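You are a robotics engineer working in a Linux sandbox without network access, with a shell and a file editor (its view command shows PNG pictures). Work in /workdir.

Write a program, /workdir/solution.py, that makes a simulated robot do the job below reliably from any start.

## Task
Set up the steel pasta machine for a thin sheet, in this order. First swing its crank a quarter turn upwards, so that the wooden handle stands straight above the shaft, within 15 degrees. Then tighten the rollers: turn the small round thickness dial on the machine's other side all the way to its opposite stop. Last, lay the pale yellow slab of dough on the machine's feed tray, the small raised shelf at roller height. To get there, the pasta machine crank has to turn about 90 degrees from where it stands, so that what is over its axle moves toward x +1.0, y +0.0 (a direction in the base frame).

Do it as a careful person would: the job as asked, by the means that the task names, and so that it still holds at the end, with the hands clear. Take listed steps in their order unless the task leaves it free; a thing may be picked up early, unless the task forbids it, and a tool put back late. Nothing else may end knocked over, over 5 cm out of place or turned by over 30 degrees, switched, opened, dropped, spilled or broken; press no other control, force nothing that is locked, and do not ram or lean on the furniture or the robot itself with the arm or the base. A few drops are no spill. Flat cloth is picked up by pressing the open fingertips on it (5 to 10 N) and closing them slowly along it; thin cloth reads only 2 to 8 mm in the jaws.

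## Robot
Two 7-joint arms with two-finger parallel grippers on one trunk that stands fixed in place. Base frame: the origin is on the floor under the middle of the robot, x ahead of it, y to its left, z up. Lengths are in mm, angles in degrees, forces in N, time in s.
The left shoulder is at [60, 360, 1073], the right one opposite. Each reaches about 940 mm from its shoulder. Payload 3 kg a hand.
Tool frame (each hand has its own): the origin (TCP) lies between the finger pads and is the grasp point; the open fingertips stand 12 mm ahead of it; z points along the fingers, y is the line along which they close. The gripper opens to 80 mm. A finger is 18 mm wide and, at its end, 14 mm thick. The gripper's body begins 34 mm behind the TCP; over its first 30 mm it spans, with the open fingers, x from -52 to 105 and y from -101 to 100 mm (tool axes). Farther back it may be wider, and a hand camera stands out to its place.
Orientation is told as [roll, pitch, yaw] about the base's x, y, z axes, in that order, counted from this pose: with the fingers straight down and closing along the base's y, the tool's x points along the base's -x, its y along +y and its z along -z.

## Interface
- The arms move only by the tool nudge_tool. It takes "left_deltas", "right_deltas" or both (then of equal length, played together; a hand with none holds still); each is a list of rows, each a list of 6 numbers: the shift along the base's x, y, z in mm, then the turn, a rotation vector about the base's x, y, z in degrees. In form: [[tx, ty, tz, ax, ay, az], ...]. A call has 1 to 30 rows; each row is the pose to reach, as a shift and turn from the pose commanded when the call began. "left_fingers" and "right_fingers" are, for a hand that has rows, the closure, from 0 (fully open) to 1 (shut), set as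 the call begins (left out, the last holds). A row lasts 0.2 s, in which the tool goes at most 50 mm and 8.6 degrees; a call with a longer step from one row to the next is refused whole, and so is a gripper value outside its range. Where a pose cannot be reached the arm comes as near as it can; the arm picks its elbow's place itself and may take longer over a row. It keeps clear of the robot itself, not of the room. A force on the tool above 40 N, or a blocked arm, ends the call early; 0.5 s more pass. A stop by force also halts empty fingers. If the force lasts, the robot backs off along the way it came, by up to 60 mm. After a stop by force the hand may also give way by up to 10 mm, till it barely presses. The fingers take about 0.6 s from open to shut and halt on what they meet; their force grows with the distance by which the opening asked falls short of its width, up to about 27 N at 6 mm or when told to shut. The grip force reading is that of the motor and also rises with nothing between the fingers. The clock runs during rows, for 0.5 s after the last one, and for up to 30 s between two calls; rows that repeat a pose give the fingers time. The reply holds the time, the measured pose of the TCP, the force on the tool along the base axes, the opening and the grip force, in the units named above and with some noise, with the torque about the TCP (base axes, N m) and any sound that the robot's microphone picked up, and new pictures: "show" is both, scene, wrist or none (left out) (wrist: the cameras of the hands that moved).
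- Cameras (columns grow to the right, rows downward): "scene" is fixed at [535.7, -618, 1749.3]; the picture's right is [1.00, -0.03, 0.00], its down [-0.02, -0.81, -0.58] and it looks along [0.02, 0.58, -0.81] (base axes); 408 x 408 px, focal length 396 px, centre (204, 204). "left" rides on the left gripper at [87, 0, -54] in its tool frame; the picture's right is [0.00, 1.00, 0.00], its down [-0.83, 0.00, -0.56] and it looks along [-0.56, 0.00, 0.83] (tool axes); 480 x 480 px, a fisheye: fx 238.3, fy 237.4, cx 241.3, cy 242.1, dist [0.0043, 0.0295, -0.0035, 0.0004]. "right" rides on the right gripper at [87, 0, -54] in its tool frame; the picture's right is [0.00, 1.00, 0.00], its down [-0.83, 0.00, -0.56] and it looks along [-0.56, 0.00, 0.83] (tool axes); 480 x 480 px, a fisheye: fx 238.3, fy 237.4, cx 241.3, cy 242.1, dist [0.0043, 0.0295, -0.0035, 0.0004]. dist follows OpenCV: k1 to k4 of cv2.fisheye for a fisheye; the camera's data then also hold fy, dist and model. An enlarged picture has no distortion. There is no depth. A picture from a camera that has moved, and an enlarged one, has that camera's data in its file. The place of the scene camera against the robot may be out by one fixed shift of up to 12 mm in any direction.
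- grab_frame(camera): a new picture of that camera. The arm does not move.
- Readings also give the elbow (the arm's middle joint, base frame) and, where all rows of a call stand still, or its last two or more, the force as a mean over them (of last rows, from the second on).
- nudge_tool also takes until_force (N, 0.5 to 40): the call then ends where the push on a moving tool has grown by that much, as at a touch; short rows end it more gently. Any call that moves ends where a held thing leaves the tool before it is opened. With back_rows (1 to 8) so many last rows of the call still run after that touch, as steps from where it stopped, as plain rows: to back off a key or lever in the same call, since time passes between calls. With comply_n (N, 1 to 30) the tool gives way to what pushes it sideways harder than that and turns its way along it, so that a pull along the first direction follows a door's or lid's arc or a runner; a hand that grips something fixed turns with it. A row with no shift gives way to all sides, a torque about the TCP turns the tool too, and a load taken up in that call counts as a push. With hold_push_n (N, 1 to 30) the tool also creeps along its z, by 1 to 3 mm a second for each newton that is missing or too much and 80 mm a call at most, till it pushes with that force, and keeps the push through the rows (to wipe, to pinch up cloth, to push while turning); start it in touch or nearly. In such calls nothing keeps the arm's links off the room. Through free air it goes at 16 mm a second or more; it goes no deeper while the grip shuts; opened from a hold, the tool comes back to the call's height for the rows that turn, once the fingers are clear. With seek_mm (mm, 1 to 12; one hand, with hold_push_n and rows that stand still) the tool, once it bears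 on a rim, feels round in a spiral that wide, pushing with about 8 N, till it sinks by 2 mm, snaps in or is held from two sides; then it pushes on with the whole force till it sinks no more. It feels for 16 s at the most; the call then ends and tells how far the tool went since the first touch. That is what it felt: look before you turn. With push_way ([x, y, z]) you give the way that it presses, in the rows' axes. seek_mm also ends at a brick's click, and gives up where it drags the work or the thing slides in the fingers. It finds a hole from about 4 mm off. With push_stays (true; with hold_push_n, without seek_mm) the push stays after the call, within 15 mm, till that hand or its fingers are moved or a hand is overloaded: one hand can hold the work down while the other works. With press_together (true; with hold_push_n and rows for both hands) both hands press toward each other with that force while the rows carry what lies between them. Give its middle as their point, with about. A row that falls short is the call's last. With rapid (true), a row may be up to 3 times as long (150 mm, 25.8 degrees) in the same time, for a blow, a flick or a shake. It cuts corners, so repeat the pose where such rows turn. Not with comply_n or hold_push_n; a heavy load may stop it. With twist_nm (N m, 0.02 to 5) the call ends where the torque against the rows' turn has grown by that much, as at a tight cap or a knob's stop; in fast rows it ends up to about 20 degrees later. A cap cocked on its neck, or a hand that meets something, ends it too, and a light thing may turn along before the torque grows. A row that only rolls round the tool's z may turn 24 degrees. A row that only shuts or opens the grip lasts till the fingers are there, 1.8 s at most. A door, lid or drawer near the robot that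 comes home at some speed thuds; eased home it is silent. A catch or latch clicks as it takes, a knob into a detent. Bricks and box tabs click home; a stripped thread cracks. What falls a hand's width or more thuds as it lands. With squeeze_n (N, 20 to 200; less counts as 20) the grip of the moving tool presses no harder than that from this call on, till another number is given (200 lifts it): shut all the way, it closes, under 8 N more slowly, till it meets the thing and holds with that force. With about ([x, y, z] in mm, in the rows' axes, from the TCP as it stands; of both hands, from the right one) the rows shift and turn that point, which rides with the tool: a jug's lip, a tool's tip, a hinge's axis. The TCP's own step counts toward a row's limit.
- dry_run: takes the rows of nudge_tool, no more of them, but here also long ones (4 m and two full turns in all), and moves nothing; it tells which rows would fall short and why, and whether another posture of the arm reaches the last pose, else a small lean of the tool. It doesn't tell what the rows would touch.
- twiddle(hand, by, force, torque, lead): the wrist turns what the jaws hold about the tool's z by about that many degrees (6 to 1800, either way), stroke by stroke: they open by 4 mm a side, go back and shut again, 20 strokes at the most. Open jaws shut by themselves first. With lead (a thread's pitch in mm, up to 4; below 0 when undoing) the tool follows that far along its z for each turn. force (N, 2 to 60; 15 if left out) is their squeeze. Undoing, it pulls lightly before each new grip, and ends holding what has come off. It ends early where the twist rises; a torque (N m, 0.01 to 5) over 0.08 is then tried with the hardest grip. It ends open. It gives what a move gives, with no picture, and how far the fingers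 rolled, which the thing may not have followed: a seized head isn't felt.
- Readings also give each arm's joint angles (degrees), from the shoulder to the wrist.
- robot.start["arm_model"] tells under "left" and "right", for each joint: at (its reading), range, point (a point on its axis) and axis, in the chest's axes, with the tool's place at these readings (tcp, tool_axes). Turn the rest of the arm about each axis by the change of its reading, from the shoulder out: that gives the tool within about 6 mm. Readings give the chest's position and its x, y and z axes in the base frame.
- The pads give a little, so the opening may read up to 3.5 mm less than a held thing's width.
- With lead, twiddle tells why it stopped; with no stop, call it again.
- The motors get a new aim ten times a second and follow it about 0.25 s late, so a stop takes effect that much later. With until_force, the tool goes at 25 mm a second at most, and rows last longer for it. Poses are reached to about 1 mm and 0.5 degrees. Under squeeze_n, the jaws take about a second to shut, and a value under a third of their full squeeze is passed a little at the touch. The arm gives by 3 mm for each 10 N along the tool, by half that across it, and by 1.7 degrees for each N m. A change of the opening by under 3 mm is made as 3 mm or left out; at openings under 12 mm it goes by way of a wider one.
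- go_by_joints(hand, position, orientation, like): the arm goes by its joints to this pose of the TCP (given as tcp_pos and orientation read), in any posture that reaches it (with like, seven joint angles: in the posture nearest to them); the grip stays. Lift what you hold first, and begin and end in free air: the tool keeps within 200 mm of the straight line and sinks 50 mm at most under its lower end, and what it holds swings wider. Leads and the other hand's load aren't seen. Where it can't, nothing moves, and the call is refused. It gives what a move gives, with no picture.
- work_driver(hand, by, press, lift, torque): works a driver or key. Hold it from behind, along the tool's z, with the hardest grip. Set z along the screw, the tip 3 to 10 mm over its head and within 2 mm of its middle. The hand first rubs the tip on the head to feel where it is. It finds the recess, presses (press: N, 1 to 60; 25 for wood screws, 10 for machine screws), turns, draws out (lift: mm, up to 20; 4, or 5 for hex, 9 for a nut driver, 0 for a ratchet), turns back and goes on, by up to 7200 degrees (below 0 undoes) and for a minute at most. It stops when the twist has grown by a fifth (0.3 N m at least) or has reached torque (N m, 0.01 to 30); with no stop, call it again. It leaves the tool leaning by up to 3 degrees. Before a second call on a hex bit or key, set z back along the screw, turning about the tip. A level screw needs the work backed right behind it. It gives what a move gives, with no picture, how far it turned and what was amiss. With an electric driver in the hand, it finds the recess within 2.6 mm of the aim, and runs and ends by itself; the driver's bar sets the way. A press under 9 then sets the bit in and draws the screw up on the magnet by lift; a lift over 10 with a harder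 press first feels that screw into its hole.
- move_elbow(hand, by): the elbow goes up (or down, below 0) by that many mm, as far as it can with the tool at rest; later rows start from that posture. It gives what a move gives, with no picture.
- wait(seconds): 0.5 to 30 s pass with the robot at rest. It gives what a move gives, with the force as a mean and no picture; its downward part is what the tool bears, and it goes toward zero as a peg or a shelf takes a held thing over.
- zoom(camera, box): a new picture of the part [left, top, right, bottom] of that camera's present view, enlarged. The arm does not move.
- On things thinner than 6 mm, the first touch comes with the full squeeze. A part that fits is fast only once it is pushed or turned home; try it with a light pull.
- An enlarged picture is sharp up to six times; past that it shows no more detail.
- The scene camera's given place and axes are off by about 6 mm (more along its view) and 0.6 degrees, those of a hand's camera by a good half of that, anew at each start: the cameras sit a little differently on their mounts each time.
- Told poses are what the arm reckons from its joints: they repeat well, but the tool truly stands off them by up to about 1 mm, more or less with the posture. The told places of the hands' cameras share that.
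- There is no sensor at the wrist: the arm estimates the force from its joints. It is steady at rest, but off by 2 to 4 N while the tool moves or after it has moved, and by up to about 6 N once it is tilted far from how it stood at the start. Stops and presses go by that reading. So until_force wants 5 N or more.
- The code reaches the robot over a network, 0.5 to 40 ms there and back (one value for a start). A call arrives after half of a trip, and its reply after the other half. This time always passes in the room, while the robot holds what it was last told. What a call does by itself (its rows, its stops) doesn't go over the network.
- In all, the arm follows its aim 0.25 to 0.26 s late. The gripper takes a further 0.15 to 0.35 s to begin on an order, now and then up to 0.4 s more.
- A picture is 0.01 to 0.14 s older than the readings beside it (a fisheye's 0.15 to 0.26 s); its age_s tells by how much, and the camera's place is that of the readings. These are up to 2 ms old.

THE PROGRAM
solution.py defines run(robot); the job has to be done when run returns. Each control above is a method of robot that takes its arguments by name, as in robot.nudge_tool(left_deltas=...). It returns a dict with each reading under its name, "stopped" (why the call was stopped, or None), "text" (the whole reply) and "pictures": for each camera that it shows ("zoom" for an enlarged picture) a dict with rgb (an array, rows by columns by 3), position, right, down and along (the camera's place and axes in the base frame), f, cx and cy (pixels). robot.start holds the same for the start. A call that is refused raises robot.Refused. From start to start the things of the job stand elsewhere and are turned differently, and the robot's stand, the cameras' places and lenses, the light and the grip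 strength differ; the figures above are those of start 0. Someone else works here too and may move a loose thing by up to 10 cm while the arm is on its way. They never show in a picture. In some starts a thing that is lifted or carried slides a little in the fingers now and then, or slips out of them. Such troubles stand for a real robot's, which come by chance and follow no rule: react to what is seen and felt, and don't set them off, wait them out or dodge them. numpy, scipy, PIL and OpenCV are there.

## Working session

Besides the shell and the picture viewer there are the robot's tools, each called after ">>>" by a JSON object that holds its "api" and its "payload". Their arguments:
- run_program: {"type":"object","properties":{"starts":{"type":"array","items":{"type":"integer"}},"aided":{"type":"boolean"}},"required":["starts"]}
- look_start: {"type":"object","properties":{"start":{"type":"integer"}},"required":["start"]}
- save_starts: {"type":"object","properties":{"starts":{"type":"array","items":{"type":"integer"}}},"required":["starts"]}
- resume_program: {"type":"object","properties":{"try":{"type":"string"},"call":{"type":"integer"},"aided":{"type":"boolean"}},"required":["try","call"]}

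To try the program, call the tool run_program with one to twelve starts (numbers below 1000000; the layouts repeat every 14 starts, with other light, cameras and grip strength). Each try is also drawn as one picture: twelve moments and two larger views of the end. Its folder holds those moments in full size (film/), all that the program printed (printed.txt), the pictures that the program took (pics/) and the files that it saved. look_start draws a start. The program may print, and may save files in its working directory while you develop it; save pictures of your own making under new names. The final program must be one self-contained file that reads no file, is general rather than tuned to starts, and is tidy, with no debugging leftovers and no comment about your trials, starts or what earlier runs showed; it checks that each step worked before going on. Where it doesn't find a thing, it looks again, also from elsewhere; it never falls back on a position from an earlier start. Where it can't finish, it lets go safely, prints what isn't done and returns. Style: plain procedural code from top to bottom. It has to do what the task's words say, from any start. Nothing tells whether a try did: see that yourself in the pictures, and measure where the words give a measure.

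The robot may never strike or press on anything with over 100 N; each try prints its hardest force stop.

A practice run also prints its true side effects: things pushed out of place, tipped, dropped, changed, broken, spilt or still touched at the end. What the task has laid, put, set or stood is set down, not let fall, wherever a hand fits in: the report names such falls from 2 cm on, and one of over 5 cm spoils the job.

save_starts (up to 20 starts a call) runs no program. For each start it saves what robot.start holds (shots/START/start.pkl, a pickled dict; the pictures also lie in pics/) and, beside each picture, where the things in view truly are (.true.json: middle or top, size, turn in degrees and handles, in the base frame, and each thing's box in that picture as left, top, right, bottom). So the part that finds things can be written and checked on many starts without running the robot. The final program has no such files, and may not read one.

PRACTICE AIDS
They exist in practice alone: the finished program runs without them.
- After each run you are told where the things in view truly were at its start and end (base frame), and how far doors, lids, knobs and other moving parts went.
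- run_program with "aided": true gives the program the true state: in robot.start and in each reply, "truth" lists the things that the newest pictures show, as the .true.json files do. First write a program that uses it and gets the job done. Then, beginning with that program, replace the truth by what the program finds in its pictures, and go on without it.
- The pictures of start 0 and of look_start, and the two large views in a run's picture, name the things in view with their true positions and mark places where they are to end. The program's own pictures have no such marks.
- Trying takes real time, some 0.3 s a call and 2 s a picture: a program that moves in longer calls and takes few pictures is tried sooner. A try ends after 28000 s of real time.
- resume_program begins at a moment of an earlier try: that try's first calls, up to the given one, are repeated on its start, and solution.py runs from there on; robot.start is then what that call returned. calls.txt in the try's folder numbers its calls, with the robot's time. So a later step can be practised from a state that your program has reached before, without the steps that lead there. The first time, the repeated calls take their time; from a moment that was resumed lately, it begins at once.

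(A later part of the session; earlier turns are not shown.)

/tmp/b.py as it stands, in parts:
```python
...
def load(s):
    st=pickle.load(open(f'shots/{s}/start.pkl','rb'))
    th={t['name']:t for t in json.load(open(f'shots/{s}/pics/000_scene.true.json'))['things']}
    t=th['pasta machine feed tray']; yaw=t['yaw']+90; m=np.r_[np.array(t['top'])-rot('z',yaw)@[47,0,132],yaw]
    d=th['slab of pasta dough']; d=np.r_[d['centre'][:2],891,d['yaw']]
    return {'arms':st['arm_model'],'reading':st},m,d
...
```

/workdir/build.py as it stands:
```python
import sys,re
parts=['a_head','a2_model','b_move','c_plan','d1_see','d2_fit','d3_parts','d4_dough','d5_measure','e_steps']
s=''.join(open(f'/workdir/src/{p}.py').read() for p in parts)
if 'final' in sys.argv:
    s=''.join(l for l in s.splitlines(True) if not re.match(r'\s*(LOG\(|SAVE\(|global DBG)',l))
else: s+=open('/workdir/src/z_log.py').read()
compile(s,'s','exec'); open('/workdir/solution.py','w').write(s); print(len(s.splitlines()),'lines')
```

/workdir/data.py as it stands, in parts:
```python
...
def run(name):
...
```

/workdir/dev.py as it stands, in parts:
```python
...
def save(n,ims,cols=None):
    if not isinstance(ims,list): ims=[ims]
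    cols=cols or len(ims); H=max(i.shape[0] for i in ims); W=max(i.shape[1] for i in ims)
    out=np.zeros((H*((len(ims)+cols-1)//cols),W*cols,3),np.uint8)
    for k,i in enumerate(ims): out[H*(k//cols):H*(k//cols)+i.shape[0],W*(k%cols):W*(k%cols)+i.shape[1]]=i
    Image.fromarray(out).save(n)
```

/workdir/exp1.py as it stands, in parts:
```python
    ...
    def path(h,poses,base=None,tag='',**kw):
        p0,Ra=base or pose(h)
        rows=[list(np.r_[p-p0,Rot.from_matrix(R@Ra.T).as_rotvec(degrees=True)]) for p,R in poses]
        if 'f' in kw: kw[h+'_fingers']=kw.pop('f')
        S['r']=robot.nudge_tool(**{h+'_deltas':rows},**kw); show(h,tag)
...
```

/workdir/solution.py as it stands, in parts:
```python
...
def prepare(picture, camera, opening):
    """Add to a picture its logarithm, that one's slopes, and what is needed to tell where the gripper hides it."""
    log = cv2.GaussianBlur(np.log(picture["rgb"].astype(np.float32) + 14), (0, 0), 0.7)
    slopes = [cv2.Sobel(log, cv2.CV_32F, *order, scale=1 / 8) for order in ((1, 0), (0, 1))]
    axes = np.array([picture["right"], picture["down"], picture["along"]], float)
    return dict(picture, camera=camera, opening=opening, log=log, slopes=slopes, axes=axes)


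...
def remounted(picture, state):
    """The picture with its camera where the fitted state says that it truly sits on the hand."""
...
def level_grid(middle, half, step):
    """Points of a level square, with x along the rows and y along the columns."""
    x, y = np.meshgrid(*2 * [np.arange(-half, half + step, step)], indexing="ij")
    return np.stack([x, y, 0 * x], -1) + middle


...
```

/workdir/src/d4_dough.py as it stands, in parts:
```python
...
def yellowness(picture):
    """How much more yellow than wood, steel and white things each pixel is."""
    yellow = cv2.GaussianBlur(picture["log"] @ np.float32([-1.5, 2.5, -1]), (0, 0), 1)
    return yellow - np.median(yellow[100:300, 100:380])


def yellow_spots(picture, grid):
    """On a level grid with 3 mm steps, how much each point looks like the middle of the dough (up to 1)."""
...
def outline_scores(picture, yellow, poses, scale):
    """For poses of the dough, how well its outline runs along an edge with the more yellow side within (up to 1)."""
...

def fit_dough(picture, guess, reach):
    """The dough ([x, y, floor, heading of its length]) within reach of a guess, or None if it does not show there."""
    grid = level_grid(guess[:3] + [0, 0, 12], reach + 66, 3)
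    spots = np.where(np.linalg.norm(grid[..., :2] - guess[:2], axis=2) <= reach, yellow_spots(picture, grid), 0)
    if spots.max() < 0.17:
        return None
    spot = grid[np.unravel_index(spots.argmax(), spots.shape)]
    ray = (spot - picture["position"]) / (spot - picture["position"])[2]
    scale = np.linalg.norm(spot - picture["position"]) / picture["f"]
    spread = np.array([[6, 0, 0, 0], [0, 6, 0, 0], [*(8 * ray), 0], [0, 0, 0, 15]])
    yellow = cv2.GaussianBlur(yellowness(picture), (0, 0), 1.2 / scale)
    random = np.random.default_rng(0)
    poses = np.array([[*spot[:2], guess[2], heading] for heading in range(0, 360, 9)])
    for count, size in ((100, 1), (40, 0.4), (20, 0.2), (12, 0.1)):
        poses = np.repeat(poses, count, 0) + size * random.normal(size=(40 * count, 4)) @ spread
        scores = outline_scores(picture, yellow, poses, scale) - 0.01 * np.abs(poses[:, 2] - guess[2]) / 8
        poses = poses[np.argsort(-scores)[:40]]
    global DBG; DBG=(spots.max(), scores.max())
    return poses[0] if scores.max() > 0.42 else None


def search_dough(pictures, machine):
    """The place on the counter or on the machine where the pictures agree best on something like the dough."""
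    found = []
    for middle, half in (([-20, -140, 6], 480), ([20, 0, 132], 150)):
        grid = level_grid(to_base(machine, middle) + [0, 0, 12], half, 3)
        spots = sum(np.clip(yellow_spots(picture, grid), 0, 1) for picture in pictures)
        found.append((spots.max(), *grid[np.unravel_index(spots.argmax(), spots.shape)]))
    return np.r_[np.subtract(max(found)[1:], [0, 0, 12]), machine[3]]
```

>>> {"api": "run_program", "payload": {"starts": [42,43,44,46,47,49], "aided": true}}

```text
start 42: the program ran to its end; ended at 303 s after 175 calls; force stops 0; side effects: none; picture: runs/029_start42/film.png
truly, at the start (base frame, mm): pasta machine crank middle [717.0, -64.0, 980.0], turned to 90.0 degrees (shut 0.0, open 360.0); pasta machine thickness dial middle [762.0, -5.0, 980.0], turned to 180.0 degrees (shut 0.0, open 180.0); slab of pasta dough middle [685.0, -400.0, 899.0], turned 180.0 degrees; pasta machine feed tray top [797.0, -20.0, 1012.0], turned -90.0 degrees; radicchio leaf middle [630.0, 370.0, 892.0], turned -90.0 degrees; radicchio leaf middle [705.0, 327.0, 892.0], turned 30.0 degrees; salad plate middle [680.0, 370.0, 889.0], turned 180.0 degrees; radicchio leaf middle [705.0, 413.0, 892.0], turned 150.0 degrees; pasta machine middle [693.0, -20.0, 952.0], turned -90.0 degrees
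truly, at the end (base frame, mm): pasta machine crank middle [740.0, -63.0, 1000.0], turned to 179.3 degrees (shut 0.0, open 360.0); pasta machine thickness dial middle [768.0, -5.0, 980.0], turned to -0.0 degrees (shut 0.0, open 180.0); slab of pasta dough middle [802.0, -23.0, 1020.0], turned -133.0 degrees; pasta machine feed tray top [800.0, -19.0, 1012.0], turned -90.0 degrees; radicchio leaf middle [630.0, 370.0, 892.0], turned -90.0 degrees
truly, parts that move: pasta machine crank turns from 0 (shut) to 360 (open) degrees: 90 at the start, 90 to 179.3 on the way, 179.3 at the end; pasta machine thickness dial turns from 0 (shut) to 180 (open) degrees: 180 at the start, -0 to 180 on the way, -0 at the end; bench tool unit top drawer slides from 0 (shut) to 560 (open) mm: 0 at the start, 0 to 0 on the way, 0 at the end; salad spinner crank turns from 0 (shut) to 360 (open) degrees: 0 at the start, 0 to 0 on the way, 0 at the end; salad spinner lid turns from 0 (shut) to 100 (open) degrees: -0 at the start, -0 to -0 on the way, -0 at the end; salad spinner basket turns from 0 (shut) to 360 (open) degrees: 0 at the start, 0 to 0 on the way, 0 at the end; bench tool unit middle drawer slides from 0 (shut) to 560 (open) mm: 0 at the start, 0 to 0 on the way, 0 at the end
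DROP 1 0.9 [-107. -209.   63.]
Could not lay the dough on the tray this time: the dough is not in the fingers

start 43: the program ran to its end; ended at 437 s after 285 calls; force stops 0; side effects: none; picture: runs/029_start43/film.png
truly, at the start (base frame, mm): pasta machine crank middle [662.0, 313.0, 980.0], turned to 90.0 degrees (shut 0.0, open 360.0); pasta machine thickness dial middle [708.0, 371.0, 980.0], turned to 180.0 degrees (shut 0.0, open 180.0); slab of pasta dough middle [630.0, -23.0, 899.0], turned 180.0 degrees; pasta machine feed tray top [742.0, 357.0, 1012.0], turned -90.0 degrees; pasta machine middle [638.0, 357.0, 952.0], turned -90.0 degrees; radicchio leaf middle [630.0, 620.0, 892.0], turned -90.0 degrees; baking chest crown caps drawer middle [739.0, 747.0, 1318.0], slid to 0.0 (shut 0.0, open 115.0); plastic board middle [630.0, -23.0, 885.0], turned 180.0 degrees; radicchio leaf middle [705.0, 576.0, 892.0], turned 30.0 degrees; salad plate middle [680.0, 620.0, 889.0], turned 180.0 degrees; radicchio leaf middle [705.0, 663.0, 892.0], turned 150.0 degrees
truly, at the end (base frame, mm): pasta machine crank middle [682.0, 314.0, 1000.0], turned to 179.1 degrees (shut 0.0, open 360.0); pasta machine thickness dial middle [710.0, 372.0, 980.0], turned to -0.0 degrees (shut 0.0, open 180.0); slab of pasta dough middle [746.0, 354.0, 1020.0], turned -91.0 degrees; pasta machine feed tray top [743.0, 357.0, 1012.0], turned -91.0 degrees; pasta machine middle [639.0, 358.0, 952.0], turned -91.0 degrees
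truly, parts that move: pasta machine crank turns from 0 (shut) to 360 (open) degrees: 90 at the start, 90 to 179.1 on the way, 179.1 at the end; pasta machine thickness dial turns from 0 (shut) to 180 (open) degrees: 180 at the start, -0 to 180 on the way, -0 at the end; baking chest crown caps drawer slides from 0 (shut) to 115 (open) mm: 0 at the start, 0 to 0 on the way, 0 at the end; salad spinner crank turns from 0 (shut) to 360 (open) degrees: 0 at the start, 0 to 0 on the way, 0 at the end; salad spinner lid turns from 0 (shut) to 100 (open) degrees: -0 at the start, -0 to -0 on the way, -0 at the end; salad spinner basket turns from 0 (shut) to 360 (open) degrees: 0 at the start, 0 to 0 on the way, 0 at the end; bench tool unit top drawer slides from 0 (shut) to 560 (open) mm: 0 at the start, 0 to 0 on the way, 0 at the end; bench cupboard door turns from 0 (shut) to 100 (open) degrees: 0 at the start, 0 to 0 on the way, 0 at the end
DROP 2 1.0 [-113.   -1.   60.]
Could not lay the dough on the tray this time: the dough is not in the fingers
Could not lay the dough on the tray this time: the dough does not lie still
Could not lay the dough on the tray this time: the dough does not lie still

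start 44: the program ran to its end; ended at 395 s after 234 calls; force stops 0; side effects: none; picture: runs/029_start44/film.png
truly, at the start (base frame, mm): pasta machine crank middle [712.0, 177.0, 980.0], turned to 90.0 degrees (shut 0.0, open 360.0); pasta machine thickness dial middle [757.0, 236.0, 980.0], turned to 180.0 degrees (shut 0.0, open 180.0); slab of pasta dough middle [680.0, -159.0, 899.0], turned 180.0 degrees; pasta machine feed tray top [792.0, 221.0, 1012.0], turned -90.0 degrees; pasta machine middle [688.0, 221.0, 952.0], turned -90.0 degrees; radicchio leaf middle [680.0, 520.0, 892.0], turned -90.0 degrees; radicchio leaf middle [755.0, 477.0, 892.0], turned 30.0 degrees; plastic board middle [680.0, -159.0, 885.0], turned -180.0 degrees; salad plate middle [730.0, 520.0, 889.0], turned 180.0 degrees
truly, at the end (base frame, mm): pasta machine crank middle [733.0, 177.0, 1000.0], turned to 177.8 degrees (shut 0.0, open 360.0); pasta machine thickness dial middle [760.0, 236.0, 980.0], turned to -0.0 degrees (shut 0.0, open 180.0); slab of pasta dough middle [795.0, 217.0, 1020.0], turned 89.0 degrees; pasta machine feed tray top [793.0, 221.0, 1012.0], turned -90.0 degrees
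truly, parts that move: pasta machine crank turns from 0 (shut) to 360 (open) degrees: 90 at the start, 89.5 to 177.8 on the way, 177.8 at the end; pasta machine thickness dial turns from 0 (shut) to 180 (open) degrees: 180 at the start, -0 to 180 on the way, -0 at the end; salad spinner crank turns from 0 (shut) to 360 (open) degrees: 0 at the start, 0 to 0 on the way, 0 at the end; salad spinner lid turns from 0 (shut) to 100 (open) degrees: -0 at the start, -0 to -0 on the way, -0 at the end; salad spinner basket turns from 0 (shut) to 360 (open) degrees: 0 at the start, 0 to 0 on the way, 0 at the end; bench tool unit top drawer slides from 0 (shut) to 560 (open) mm: 0 at the start, 0 to 0 on the way, 0 at the end; kitchen scale tare button slides from 0 (shut) to 2 (open) mm: -0 at the start, -0 to -0 on the way, -0 at the end; bench cupboard door turns from 0 (shut) to 100 (open) degrees: 0 at the start, 0 to 0 on the way, 0 at the end
Could not lay the dough on the tray this time: the dough has been moved and needs another grip
DROP 3 1.0 [-112.    0.  178.]
Could not lay the dough on the tray this time: the dough is not in the fingers
Could not lay the dough on the tray this time: the dough is not in the fingers

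start 46: the program ran to its end; ended at 541 s after 364 calls; force stops 0; side effects: none; picture: runs/029_start46/film.png
truly, at the start (base frame, mm): pasta machine crank middle [662.0, 14.0, 980.0], turned to 90.0 degrees (shut 0.0, open 360.0); pasta machine thickness dial middle [707.0, 73.0, 980.0], turned to 180.0 degrees (shut 0.0, open 180.0); slab of pasta dough middle [630.0, -322.0, 899.0], turned 180.0 degrees; pasta machine feed tray top [742.0, 58.0, 1012.0], turned -90.0 degrees; pasta machine middle [638.0, 58.0, 952.0], turned -90.0 degrees; plastic board middle [630.0, -322.0, 885.0], turned -180.0 degrees; radicchio leaf middle [630.0, 370.0, 892.0], turned -90.0 degrees; radicchio leaf middle [705.0, 327.0, 892.0], turned 30.0 degrees; salad plate middle [680.0, 370.0, 889.0], turned 180.0 degrees; jug of rice middle [862.0, -139.0, 930.0], turned 90.0 degrees; radicchio leaf middle [705.0, 413.0, 892.0], turned 150.0 degrees; weighing bowl middle [862.0, -332.0, 911.0], turned 180.0 degrees
truly, at the end (base frame, mm): pasta machine crank middle [681.0, 15.0, 1000.0], turned to 179.1 degrees (shut 0.0, open 360.0); pasta machine thickness dial middle [708.0, 73.0, 980.0], turned to -0.0 degrees (shut 0.0, open 180.0); slab of pasta dough middle [681.0, 59.0, 1015.0], turned 179.0 degrees; pasta machine feed tray top [741.0, 59.0, 1012.0], turned -90.0 degrees; plastic board middle [630.0, -322.0, 885.0], turned 180.0 degrees; radicchio leaf middle [630.0, 370.0, 892.0], turned -90.0 degrees
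truly, parts that move: pasta machine crank turns from 0 (shut) to 360 (open) degrees: 90 at the start, 89.8 to 179.1 on the way, 179.1 at the end; pasta machine thickness dial turns from 0 (shut) to 180 (open) degrees: 180 at the start, -0 to 180 on the way, -0 at the end; baking chest crown caps drawer slides from 0 (shut) to 115 (open) mm: -0 at the start, -0 to -0 on the way, -0 at the end; salad spinner crank turns from 0 (shut) to 360 (open) degrees: 0 at the start, 0 to 0 on the way, 0 at the end; salad spinner lid turns from 0 (shut) to 100 (open) degrees: -0 at the start, -0 to -0 on the way, -0 at the end; salad spinner basket turns from 0 (shut) to 360 (open) degrees: 0 at the start, 0 to 0 on the way, 0 at the end; bench tool unit top drawer slides from 0 (shut) to 560 (open) mm: 0 at the start, 0 to 0 on the way, 0 at the end; bench tool unit middle drawer slides from 0 (shut) to 560 (open) mm: 0 at the start, 0 to 0 on the way, 0 at the end
Could not lay the dough on the tray this time: stopped in row 5 (right hand): the held thing left the tool; the commanded pose is now the measured one
DROP 4 0.45 [-115. -139.   39.]
Could not lay the dough on the tray this time: the dough is not in the fingers
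Could not lay the dough on the tray this time: stopped in row 8 (left hand): the held thing left the tool; the commanded pose is now the measured one
Could not lay the dough on the tray this time: the dough is not in the fingers
Could not lay the dough on the tray this time: the dough is not in the fingers
Could not lay the dough on the tray this time: the dough is not in the fingers
Could not lay the dough on the tray this time: the dough is not in the fingers
Not done: lay the dough on the tray; see that the crank still stands

start 47: the program ran to its end; ended at 341 s after 194 calls; force stops 0; side effects: none; picture: runs/029_start47/film.png
truly, at the start (base frame, mm): pasta machine crank middle [603.0, -410.0, 980.0], turned to 90.0 degrees (shut 0.0, open 360.0); pasta machine thickness dial middle [676.0, -401.0, 980.0], turned to 180.0 degrees (shut 0.0, open 180.0); slab of pasta dough middle [342.0, -625.0, 899.0], turned 135.0 degrees; pasta machine feed tray top [690.0, -436.0, 1012.0], turned -135.0 degrees; plastic board middle [342.0, -625.0, 885.0], turned 135.0 degrees; pasta machine middle [616.0, -362.0, 952.0], turned -135.0 degrees; jug of rice middle [636.0, -660.0, 930.0], turned 45.0 degrees; weighing bowl middle [499.0, -796.0, 911.0], turned 135.0 degrees
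truly, at the end (base frame, mm): pasta machine crank middle [618.0, -424.0, 1000.0], turned to 177.6 degrees (shut 0.0, open 360.0); pasta machine thickness dial middle [679.0, -403.0, 980.0], turned to 0.0 degrees (shut 0.0, open 180.0); slab of pasta dough middle [695.0, -436.0, 1020.0], turned -139.0 degrees; pasta machine feed tray top [691.0, -437.0, 1012.0], turned -136.0 degrees; balcony door middle [649.0, 521.0, 1107.0], slid to 0.0 (shut 0.0, open 425.0); pasta machine middle [618.0, -362.0, 952.0], turned -136.0 degrees
truly, parts that move: pasta machine crank turns from 0 (shut) to 360 (open) degrees: 90 at the start, 89.9 to 177.7 on the way, 177.6 at the end; pasta machine thickness dial turns from 0 (shut) to 180 (open) degrees: 180 at the start, -0 to 180 on the way, 0 at the end; balcony door slides from 0 (shut) to 425 (open) mm: 0 at the start, 0 to 0 on the way, 0 at the end; bench tool unit top drawer slides from 0 (shut) to 560 (open) mm: 0 at the start, 0 to 0 on the way, 0 at the end; salad spinner crank turns from 0 (shut) to 360 (open) degrees: 0 at the start, 0 to 0 on the way, 0 at the end; salad spinner lid turns from 0 (shut) to 100 (open) degrees: -0 at the start, -0 to -0 on the way, -0 at the end; salad spinner basket turns from 0 (shut) to 360 (open) degrees: 0 at the start, 0 to 0 on the way, 0 at the end; kitchen scale tare button slides from 0 (shut) to 2 (open) mm: -0 at the start, -0 to -0 on the way, -0 at the end
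DROP 4 0.7 [ -6.  -0. 177.]
Could not lay the dough on the tray this time: the dough is not in the fingers

start 49: the program ran to its end; ended at 333 s after 197 calls; force stops 0; side effects: none; picture: runs/029_start49/film.png
truly, at the start (base frame, mm): pasta machine crank middle [444.0, 493.0, 980.0], turned to 90.0 degrees (shut 0.0, open 360.0); pasta machine thickness dial middle [435.0, 566.0, 980.0], turned to 180.0 degrees (shut 0.0, open 180.0); slab of pasta dough middle [659.0, 232.0, 899.0], turned -135.0 degrees; pasta machine feed tray top [469.0, 580.0, 1012.0], turned -45.0 degrees; pasta machine middle [396.0, 506.0, 952.0], turned -45.0 degrees
truly, at the end (base frame, mm): pasta machine crank middle [459.0, 507.0, 1000.0], turned to 179.9 degrees (shut 0.0, open 360.0); pasta machine thickness dial middle [437.0, 568.0, 980.0], turned to -0.0 degrees (shut 0.0, open 180.0); slab of pasta dough middle [471.0, 584.0, 1020.0], turned 136.0 degrees; pasta machine feed tray top [471.0, 581.0, 1012.0], turned -45.0 degrees; pasta machine middle [397.0, 507.0, 952.0], turned -45.0 degrees
truly, parts that move: pasta machine crank turns from 0 (shut) to 360 (open) degrees: 90 at the start, 89.9 to 179.9 on the way, 179.9 at the end; pasta machine thickness dial turns from 0 (shut) to 180 (open) degrees: 180 at the start, -0 to 180 on the way, -0 at the end; bench tool unit top drawer slides from 0 (shut) to 560 (open) mm: 0 at the start, 0 to 0 on the way, 0 at the end; salad spinner crank turns from 0 (shut) to 360 (open) degrees: 0 at the start, 0 to 0 on the way, 0 at the end; salad spinner lid turns from 0 (shut) to 100 (open) degrees: -0 at the start, -0 to -0 on the way, -0 at the end; bench tool unit middle drawer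 slides from 0 (shut) to 560 (open) mm: 0 at the start, 0 to 0 on the way, 0 at the end
DROP 4 0.88 [ 29.  -0. 175.]
Could not lay the dough on the tray this time: the dough is not in the fingers
```

```bash
cd /workdir && python3 build.py final >/dev/null; cat > /tmp/l.sh <<'EOF'
awk '/dough found/{f=1} f' /workdir/runs/$1/log.txt | grep -v " fit " | sed -E 's/\.0([],) ])/\1/g; s/ +/ /g; s/dough //; s/, \(\[[^]]*\], \[[^]]*\],/ w/; s/"stopped.*/STOP/' | cut -c1-${2:-120}
EOF
bash /tmp/l.sh 029_start46 | head -75
```

```text
179.2 found [ 624. -324. 885. 0.] [ 632.1 -323.6 883.7 180.1] [0.68 0.58] # ([630, -322, 899], 180, 0)
179.2 plan right -18 0 0 60 -112 13 # 
185.3 [ 633.4 -324.2 884.4 179.1] [0.71 0.64] # ([630, -322, 899], 180, 0)
187.1 [ 633.9 -323.1 887. 180. ] [0.76 0.7 ] # ([630, -322, 899], 180, 0)
188.8 [ 634.8 -323. 888.1 184.3] [0.78 0.75] # ([630, -322, 899], 180, 0)
194.5 touch 1.9 # ('' w 79.9, 0.3, STOP
194.5 [ 646.4 -322.8 887.2 365.2] [0.64 0.84] # ([630, -322, 899], -180, 0)
200.7 gripped [55.5, 55.5, 55.5, 55.5] # (([630, -322, 899], -180, 0) w 55.5, 1.9, None))
201.8 [ 652. -318.8 919.5 381.6] [0.44 0.79] # ([630, -322, 935], 180, 0)
204.6 [ 597.6 -130.5 917.8 15.7] [0.41 0.82] # ([578, -132, 934], 180, 0)
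210.7 None [0.41 0.82] # ([579, -81, 888], 179, 0)
228.2 found [558. -90. 885. 0.] [577.6 -81.9 884.7 180.3] [0.55 0.69] # ([579, -81, 888], 179, 0)
228.2 plan left -10 0 0 -90 -112 4 # 
233.8 [577.1 -79.5 884.6 182.5] [0.69 0.77] # ([579, -81, 888], 179, 0)
235.7 [577.6 -80.5 882.4 181.5] [0.57 0.76] # ([579, -81, 888], 179, 0)
237.3 [579.1 -80.9 878.8 180.9] [0.61 0.78] # ([579, -81, 888], 179, 0)
242 touch 7.8 # ('' w 79.5, 0.3, STOP
242 [585.8 -78.9 874.3 10.5] [0.65 0.8 ] # ([579, -81, 888], 179, 0)
247.4 gripped [54.4, 54.4, 54.4, 54.4] # (([579, -81, 888], 179, 0) w 54.4, 2.6, None))
253.5 None [0.65 0.8 ] # ([579, -81, 888], 179, 0)
253.5 None [0.65 0.8 ] # ([579, -81, 888], 179, 0)
271.2 found [561. -87. 885. 0.] [578.1 -82.2 885.1 178.9] [0.54 0.68] # ([579, -81, 888], 179, 0)
271.2 plan left -10 -1 0 -90 -112 4 # 
277.9 [577.9 -80.8 884.1 182. ] [0.54 0.72] # ([579, -81, 888], 179, 0)
279.7 [577.7 -80.3 882.2 181.2] [0.57 0.76] # ([579, -81, 888], 179, 0)
281.4 [579.2 -80. 877.8 184.3] [0.62 0.79] # ([579, -81, 888], 179, 0)
286.1 touch 8.9 # ('' w 79.9, 0.1, STOP
286.1 [588.4 -78.3 871.2 24.1] [0.66 0.8 ] # ([579, -81, 888], 179, 0)
292.1 gripped [55.5, 55.5, 55.5, 55.5] # (([579, -81, 888], 179, 0) w 55.5, 1.5, None))
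293.2 [587.7 -78.8 907.1 4.4] [0.56 0.81] # ([580, -80, 923], 179, 0)
294.9 [585.4 -11.8 911.4 181. ] [0.56 0.84] # ([582, -11, 923], 179, 0)
296.6 [588.9 58.2 911. 181. ] [0.55 0.84] # ([583, 58, 924], 179, 0)
298.6 [ 584.4 59. 1032.3 187.8] [0.59 0.86] # ([582, 58, 1042], 179, 0)
307.8 None [0.59 0.86] # ([683, 58, 1016], 179, 15)
325.6 found [606. 45. 885. 0.] [ 670.9 57.1 1021.4 178.6] [0.77 0.78] # ([683, 58, 1016], 179, 15)
325.6 plan left -10 -1 0 -90 0 4 # 
330.3 [ 676.9 58. 1019.6 182.6] [0.72 0.85] # ([683, 58, 1016], 179, 15)
331.4 [ 676.1 58.2 1018.7 183.3] [0.73 0.85] # ([683, 58, 1016], 179, 15)
333 [ 673.6 59.2 1016.4 178.6] [0.66 0.8 ] # ([683, 58, 1016], 179, 15)
340.4 touch -9.9 # ('' w 79.9, 0, None))
340.4 [ 674.2 58. 1008.9 -0.9] [0.54 0.75] # ([683, 58, 1016], 179, 15)
346.4 gripped [55.5, 55.5, 55.5, 55.5] # (([683, 58, 1016], 179, 15) w 55.5, 1.6, None))
347.5 [ 679.6 58.3 1046.3 176.5] [0.21 0.75] # ([682, 59, 1056], 179, 15)
347.5 [ 678.5 58.1 1046.9 176.3] [0.22 0.75] # ([682, 59, 1056], 179, 15)
347.5 [ 679.4 58. 1046.3 176. ] [0.24 0.75] # ([682, 59, 1056], 179, 15)
347.5 [ 678. 58.2 1047.2 176.3] [0.22 0.75] # ([682, 59, 1056], 179, 15)
349.5 [ 746.5 58.3 1046.8 176.5] [0.18 0.76] # ([752, 59, 1055], 179, 15)
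353.4 None [0.18 0.76] # ([743, 50, 1046], 91, 15)
359.5 [ 677.3 58. 1044.2 174.9] [0.35 0.74] # ([683, 58, 1051], 179, 15)
377.7 found [606. 45. 885. 0.] [ 667.4 57.1 1025.7 183.3] [0.77 0.78] # ([682, 59, 1016], 180, 15)
377.7 plan left -10 3 0 -90 0 4 # 
383.2 [ 676.4 58.2 1018.2 185. ] [0.69 0.83] # ([682, 59, 1016], 180, 15)
384.2 [ 677.3 58.7 1017.2 185.2] [0.71 0.85] # ([682, 59, 1016], 180, 15)
385.9 [ 673.5 59.4 1016.6 178.4] [0.63 0.8 ] # ([682, 59, 1016], 180, 15)
393.2 touch -10 # ('' w 79.9, 0, None))
393.2 [ 671.6 54.6 1011.3 165.4] [0.53 0.74] # ([682, 59, 1016], 180, 15)
399.4 gripped [55.5, 55.1, 55.5, 55.1] # (([682, 59, 1016], 180, 15) w 55.1, 1.4, None))
400.7 [ 677.4 59.3 1046.5 178.2] [0.23 0.73] # ([682, 60, 1055], 180, 15)
400.7 [ 676.3 59.7 1045.2 175.4] [0.23 0.74] # ([682, 60, 1055], 180, 15)
400.7 [ 676.8 59.3 1045.6 176.8] [0.22 0.74] # ([682, 60, 1055], 180, 15)
400.7 [ 676.5 59.6 1045.9 176.7] [0.21 0.74] # ([682, 60, 1055], 180, 15)
402.7 [ 744.8 58.4 1047.6 181.1] [0.18 0.74] # ([750, 59, 1055], 180, 14)
406.8 None [0.18 0.74] # ([742, 52, 1050], 86, 14)
413.1 [ 677.6 58.3 1044.5 176.7] [0.21 0.74] # ([682, 59, 1055], 180, 15)
431.3 found [606. 48. 885. 0.] [ 667.9 58.4 1024.3 180.7] [0.78 0.79] # ([682, 60, 1016], 180, 15)
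431.3 plan left -10 1 0 -90 0 4 # 
436.9 [ 674.8 59.6 1020.2 180.4] [0.7 0.84] # ([682, 60, 1016], 180, 15)
438 [ 674.9 59.2 1019.9 182.2] [0.71 0.85] # ([682, 60, 1016], 180, 15)
439.6 [ 676.2 59.3 1015.3 182.2] [0.62 0.8 ] # ([682, 60, 1016], 180, 15)
447 touch -10.2 # ('' w 79.9, 0, None))
447 [ 674.6 58.7 1008.3 179.9] [0.52 0.75] # ([682, 60, 1016], 180, 15)
453.2 gripped [55.5, 55.5, 55.5, 55.5] # (([682, 60, 1016], 180, 15) w 55.5, 1.4, None))
454.5 [ 680.3 58.9 1047. 178.4] [0.23 0.73] # ([682, 60, 1056], 179, 15)
455.6 [ 678.7 59. 1045.2 178.3] [0.24 0.75] # ([682, 59, 1055], 179, 15)
455.6 [ 679.8 59.1 1045.4 178.2] [0.23 0.74] # ([682, 59, 1055], 179, 15)
```

```bash
cd /workdir && bash /tmp/l.sh 029_start43 105 | sed -n '10,40p'; echo ...; bash /tmp/l.sh 029_start43 105 | grep -E "plan|found"; echo 44; bash /tmp/l.sh 029_start44 105 | sed -n '16,34p'; echo; grep -h touch runs/01[59]_*/log.txt runs/02[89]_*/log.txt | sed -E 's/ #.*//' | awk '{printf "%s ", $NF}'
```

```text
207.1 [587.2 168.8 922. 187.1] [0.29 0.73] # ([580, 168, 935], 180, 0)
215.1 [581.7 357.8 892.5 -9.8] [0.25 0.78] # ([581, 358, 896], 180, 0)
220.7 None [0.25 0.78] # ([581, 358, 896], 180, 0)
238.4 found [571. 353. 885. -1.] [583.8 357.4 888.5 182.8] [0.77 0.84] # ([581, 358, 896], 180, 0)
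238.4 plan left -10 3 0 89 -112 4 # 
243.7 [585.2 358.1 888.5 183. ] [0.78 0.88] # ([581, 358, 896], 180, 0)
245.6 [585.3 358. 886.8 185.2] [0.64 0.9 ] # ([581, 358, 896], 180, 0)
247.3 [585.3 357.9 887.3 183.6] [0.65 0.89] # ([581, 358, 896], 180, 0)
253 touch 0.2 # ('' w 80.1, 0, STOP
253 None [0.65 0.89] # ([581, 358, 896], 180, 0)
255.6 [584.7 357.8 887.6 182.8] [0.63 0.9 ] # ([581, 358, 896], 180, 0)
257.3 [585.3 358.8 886.3 184.8] [0.64 0.9 ] # ([581, 358, 896], 180, 0)
263.1 touch 1.2 # ('' w 80.1, 0.1, STOP
263.1 None [0.64 0.9 ] # ([581, 358, 896], 180, 0)
265.8 [585.1 358.2 885.9 186.3] [0.66 0.9 ] # ([581, 358, 896], 180, 0)
267.4 [586.9 358.1 885.9 185.2] [0.65 0.89] # ([581, 358, 896], 180, 0)
273.1 touch 1.7 # ('' w 80.1, 0, STOP
273.1 None [0.65 0.89] # ([581, 358, 896], 180, 0)
275.8 [585.7 358.2 885. 184.8] [0.68 0.9 ] # ([581, 358, 896], 180, 0)
277.5 [585.3 357.9 886.8 180.3] [0.66 0.89] # ([581, 358, 896], 180, 0)
283.2 touch 0.7 # ('' w 80.1, 0.1, STOP
283.2 None [0.66 0.89] # ([581, 358, 896], 180, 0)
285.9 [584.2 358.1 886.9 180.4] [0.65 0.9 ] # ([581, 358, 896], 180, 0)
303.2 found [574. 353. 885. -1.] [583.7 358.1 889.3 180.7] [0.79 0.85] # ([581, 358, 896], 180, 0)
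303.2 plan left -10 1 0 89 -112 4 # 
308.4 [584.1 358.3 889.6 182.8] [0.78 0.88] # ([581, 358, 896], 180, 0)
310.1 [583.4 358.3 889.9 184.7] [0.68 0.9 ] # ([581, 358, 896], 180, 0)
311.7 [584.5 358.5 887.2 182.5] [0.62 0.9 ] # ([581, 358, 896], 180, 0)
317.9 touch 0.5 # ('' w 80.1, 0, STOP
317.9 None [0.62 0.9 ] # ([581, 358, 896], 180, 0)
320.6 [584.9 357.9 886.8 182.2] [0.69 0.9 ] # ([581, 358, 896], 180, 0)
...
179.2 found [625. -31. 885. -1.] [631.3 -22.2 884.3 181. ] [0.67 0.66] # ([630, -23, 899], 180, 0)
179.2 plan left 0 1 0 89 -112 2 # 
238.4 found [571. 353. 885. -1.] [583.8 357.4 888.5 182.8] [0.77 0.84] # ([581, 358, 896], 180, 0)
238.4 plan left -10 3 0 89 -112 4 # 
303.2 found [574. 353. 885. -1.] [583.7 358.1 889.3 180.7] [0.79 0.85] # ([581, 358, 896], 180, 0)
303.2 plan left -10 1 0 89 -112 4 # 
369 found [574. 350. 885. -1.] [583.3 358.1 889. 179.9] [0.77 0.85] # ([581, 358, 896], 180, 0)
369 plan left -10 0 0 89 -112 4 # 
44
241 [634.7 214.5 923.4 182.4] [0.57 0.82] # ([637, 217, 935], 179, 0)
248.3 None [0.57 0.82] # ([637, 217, 896], 179, 0)
255.9 None [0.57 0.82] # ([637, 217, 896], 179, 0)
277.6 found [623. 216. 886. 0.] [636.3 216.7 890.7 181.8] [0.66 0.81] # ([637, 217, 896], 179, 0)
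277.6 plan left -10 2 0 -90 -112 4 # 
282.4 [634.7 216.1 892.9 179.3] [0.63 0.84] # ([637, 217, 896], 179, 0)
284.1 [634.5 217.2 891.8 181.6] [0.65 0.86] # ([637, 217, 896], 179, 0)
285.8 [635. 217.2 890.3 179.8] [0.82 0.88] # ([637, 217, 896], 179, 0)
292.8 touch -3.6 # ('' w 80, 0, STOP
292.8 [644.2 216.7 886.9 7.7] [0.75 0.85] # ([637, 217, 896], 179, 0)
298.4 gripped [55.5, 55.5, 55.5, 55.5] # (([637, 217, 896], 179, 0) w 55.5, 1.1, None))
299.6 [643.6 220.6 922.6 194.3] [0.7 0.86] # ([637, 217, 931], 179, 0)
299.6 [642.4 220.8 923. 194.6] [0.69 0.86] # ([637, 218, 931], 179, 0)
299.6 [641.9 219.4 922.1 193.3] [0.7 0.86] # ([637, 218, 931], 179, 0)
302 [ 642.6 216.8 1039.3 185.2] [0.61 0.88] # ([637, 218, 1050], 179, 0)
304.7 [ 809.1 214.5 1037.5 346.7] [0.85 0.87] # ([798, 218, 1051], 179, 0)
308.8 None [0.85 0.87] # ([795, 216, 1051], 88, 0)
319 [642. 219.9 921.1 193.7] [0.71 0.86] # ([636, 217, 931], 179, 0)
338.4 found [626. 216. 886. 0.] [633.1 216.9 898.2 180.8] [0.64 0.79] # ([636, 217, 896], 179, 0)

3.4 2.3 3.4 0.9 -0.2 -1.5 0.8 2.7 1.1 -2.6 -3.3 2.0 1.3 -0.3 1.5 1.3 3.1 -3.5 2.8 0.4 1.5 4.5 3.0 2.2 0.2 1.2 1.7 0.7 0.5 0.6 0.5 0.1 0.5 -0.1 -1.0 -3.6 -3.5 1.9 7.8 8.9 -9.9 -10.0 -10.2 -10.4 -0.8 -10.2 0.1 -4.2 
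```

```bash
cd /workdir && cat data.py | head -40; cat > /tmp/c.py <<'EOF'
import sys; sys.path.insert(0,'/workdir')
from data import *
ims=[]
for name,ts in (('029_start43',(253.0,215.1)),('029_start44',(308.8,304.7)),('029_start46',(353.4,201.8,253.5,307.8))):
    R=run(name)
    for t in ts:
        p=[p for p in R if abs(p['reading']['t']-t)<.05][0]
        ims.append(cv2.putText(cv2.resize(p['rgb'],(280,280),interpolation=cv2.INTER_AREA),name[-2:]+' '+str(t),(2,14),0,.5,(0,255,255),1))
save('v/t.png',ims,4)
EOF
python3 /tmp/c.py
```

```text
import pickle,glob,json,numpy as np
from dev import *
from scipy.spatial.transform import Rotation
def rz(a): return Rotation.from_euler('z',a,degrees=True).as_matrix()
def truth(T):
    t=T['pasta machine feed tray']; yaw=t['yaw']+90
    d=T.get('slab of pasta dough'); 
    return dict(machine=np.r_[np.array(t['top'])-rz(yaw)@[47,0,132],yaw],crank=T['pasta machine crank']['now']-90 if 'pasta machine crank' in T else 0,
      dial=180-T['pasta machine thickness dial']['now'] if 'pasta machine thickness dial' in T else 0,dough=d and np.r_[d['centre'],d['yaw'],d['tilt']])
def start(s):
    st=pickle.load(open(f'shots/{s}/start.pkl','rb')); T={}
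    for c in ('scene','left','right'):
        T.update({t['name']:t for t in json.load(open(f'shots/{s}/pics/000_{c}.true.json'))['things']})
    return st,truth(T)
def run(name):
    L=[r for t,r in pickle.load(open(f'runs/{name}/log.pkl','rb')) if t=='pic']
    F=[f for f in sorted(glob.glob(f'runs/{name}/pics/*.png')) if '/000_' not in f]
    assert len(L)==len(F),(len(L),len(F))
    out=[]
    for r,f in zip(L,F):
        p=dict(r['pic']); p['rgb']=np.array(Image.open(f).convert('RGB')); p.update(camera=r['camera'],truth=truth(r['T']),reading=r['reading'],file=f,seen=r['seen']); out.append(p)
    return out
```

View /workdir/v/t.png

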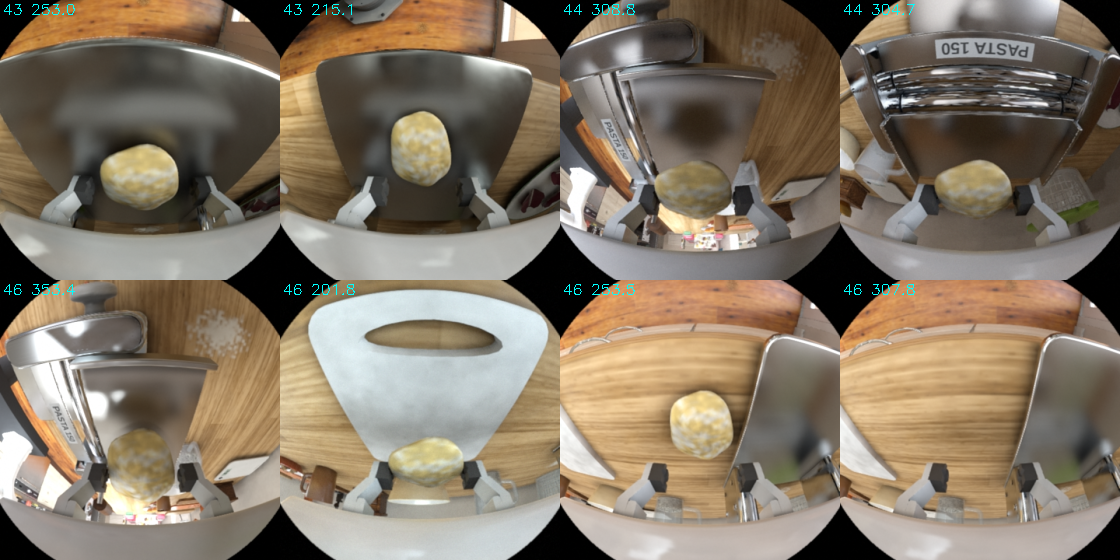

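```bash
cd /workdir && python3 - <<'EOF'
def sub(f,a,b):
    s=open(f).read(); assert s.count(a)==1,(f,a,s.count(a)); open(f,'w').write(s.replace(a,b))
D='/workdir/src/d4_dough.py'
s=open(D).read(); i=s.index('def fit_dough'); j=s.index('def search_dough')
s=s[:i]+'''def fit_outline(picture, guess, least):
    """The dough ([x, y, floor, heading of its length]) close to a guess, or None if it scores less than least."""
    sight = guess[:3] + [0, 0, 12] - picture["position"]
    scale = np.linalg.norm(sight) / picture["f"]
    spread = np.array([[6, 0, 0, 0], [0, 6, 0, 0], [*(8 * sight / sight[2]), 0], [0, 0, 0, 15]])
    yellow = cv2.GaussianBlur(yellowness(picture), (0, 0), 1.2 / scale)
    random = np.random.default_rng(0)
    poses = np.array([[*guess[:3], heading] for heading in range(0, 360, 9)])
    for count, size in ((100, 1), (40, 0.4), (20, 0.2), (12, 0.1)):
        poses = np.repeat(poses, count, 0) + size * random.normal(size=(40 * count, 4)) @ spread
        scores = outline_scores(picture, yellow, poses, scale) - 0.01 * np.abs(poses[:, 2] - guess[2]) / 8
        poses = poses[np.argsort(-scores)[:40]]
    global DBG; DBG=(DBG[0], scores.max())
    return poses[0] if scores.max() > least else None


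def fit_dough(picture, guess, reach):
    """The dough within reach of a guess, or None if it does not show there."""
    grid = level_grid(guess[:3] + [0, 0, 12], reach + 66, 3)
    spots = np.where(np.linalg.norm(grid[..., :2] - guess[:2], axis=2) <= reach, yellow_spots(picture, grid), 0)
    spot = grid[np.unravel_index(spots.argmax(), spots.shape)]
    global DBG; DBG=(spots.max(), 0)
    return fit_outline(picture, spot - [0, 0, 12], 0.42) if spots.max() > 0.17 else None


'''+s[j:]
open(D,'w').write(s)
EOF
python3 build.py && cp solution.py /tmp/devsol.py && cat > /tmp/e.py <<'EOF'
import sys,os; sys.path.insert(0,'/workdir'); sys.path.insert(0,'/tmp')
os.environ['OMP_NUM_THREADS']='1'
from data import *
import devsol as S, multiprocessing as mp
L0=None
def job(name):
    try: R=run(name)
    except Exception as e: return []
    states=[r['state'] for t,r in pickle.load(open(f'runs/{name}/log.pkl','rb')) if t=='pic']
    out=[]
    for k,(p,st) in enumerate(zip(R,states)):
        h=p['camera']
        if h=='scene' or st is None or p['truth']['dough'] is None: continue
        tcp=np.array(p['reading'][h+'_tcp_pos']); d=p['truth']['dough']
        if tcp[2]>1170: continue
        held=np.r_[tcp-[0,0,14],0]; off=d[:3]-[0,0,8]-held[:3]
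        pos=np.linalg.norm(off[:2])<20 and abs(off[2])<12
        if not pos and np.linalg.norm(off)>200 and k%2: continue
        v=S.remounted(S.prepare(p,h,p['reading'][h+'_gripper_width']),st)
        f=S.fit_outline(v,held,-9)
        out.append((name[-8:],p['reading']['t'],pos,S.DBG[1],np.round(off),np.round(f[:3]-held[:3])))
    return out
names=[os.path.basename(d) for d in sorted(glob.glob('runs/01[59]_*')+glob.glob('runs/02[89]_*'))]
with mp.Pool(os.cpu_count()) as P: O=sum(P.map(job,names),[])
pickle.dump(O,open('/tmp/O.pkl','wb'))
pos=sorted([o for o in O if o[2]],key=lambda o:o[3]); neg=sorted([o for o in O if not o[2]],key=lambda o:-o[3])
print(len(pos),len(neg))
for o in pos[:6]: print('P',*o[:2],round(o[3],2),*o[4:])
print('pos fit z range',np.percentile([o[5][2] for o in pos],[0,2,50,100]),'xy max',max(np.linalg.norm(o[5][:2]) for o in pos))
near=[o for o in neg if o[5][2]>-19]
for o in near[:10]: print('N',*o[:2],round(o[3],2),*o[4:])
for o in neg[:4]: print('N all',*o[:2],round(o[3],2),*o[4:])
EOF
time python3 /tmp/e.py
```

```text
1023 lines
153 450
P _start46 353.4 0.71 [ 1. -9. -4.] [ -0. -15. -15.]
P _start44 238.1 0.72 [ 2.  0. -2.] [-1. -2. -3.]
P _start46 393.2 0.73 [ 8. -0.  0.] [ 3. -2. -0.]
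P _start47 312.3 0.73 [ 0. -1. -0.] [ 1. -4. -8.]
P _start47 312.3 0.73 [ 0. -1. -1.] [-1.  0.  5.]
P _start46 340.4 0.73 [ 9. -2.  1.] [ 2. -1. -1.]
pos fit z range [-15.   -10.96  -2.     5.  ] xy max 21.02379604162864
N _start28 231.5 0.73 [ -2.  -3. -70.] [ 37.  70. -14.]
N _start11 236.4 0.73 [  -3.   -0. -106.] [ 26.  -7. -11.]
N _start11 189.8 0.73 [  -3.    1. -107.] [ 25.  -9. -11.]
N _start28 231.5 0.72 [ -2.  -3. -70.] [ 37.  66. -13.]
N _start14 219.2 0.71 [ -2.  -1. -72.] [ 50.  72. -17.]
N start109 188.5 0.71 [  -3.    1. -106.] [ 41.  -5. -15.]
N _start47 294.9 0.71 [   2.   -0. -122.] [ 8. -5. -1.]
N _start14 219.2 0.7 [ -2.  -1. -72.] [ 35.  61. -13.]
N _start47 287.5 0.7 [  17.   -6. -136.] [11. -9. -5.]
N _start47 296.0 0.7 [   1.   -1. -123.] [ 8. -6. -3.]
N all _start28 231.5 0.73 [ -2.  -3. -70.] [ 37.  70. -14.]
N all _start11 236.4 0.73 [  -3.   -0. -106.] [ 26.  -7. -11.]
N all _start11 189.8 0.73 [  -3.    1. -107.] [ 25.  -9. -11.]
N all _start28 231.5 0.72 [ -2.  -3. -70.] [ 37.  66. -13.]
real	0m50.047s
user	1m23.205s
sys	0m3.382s
```

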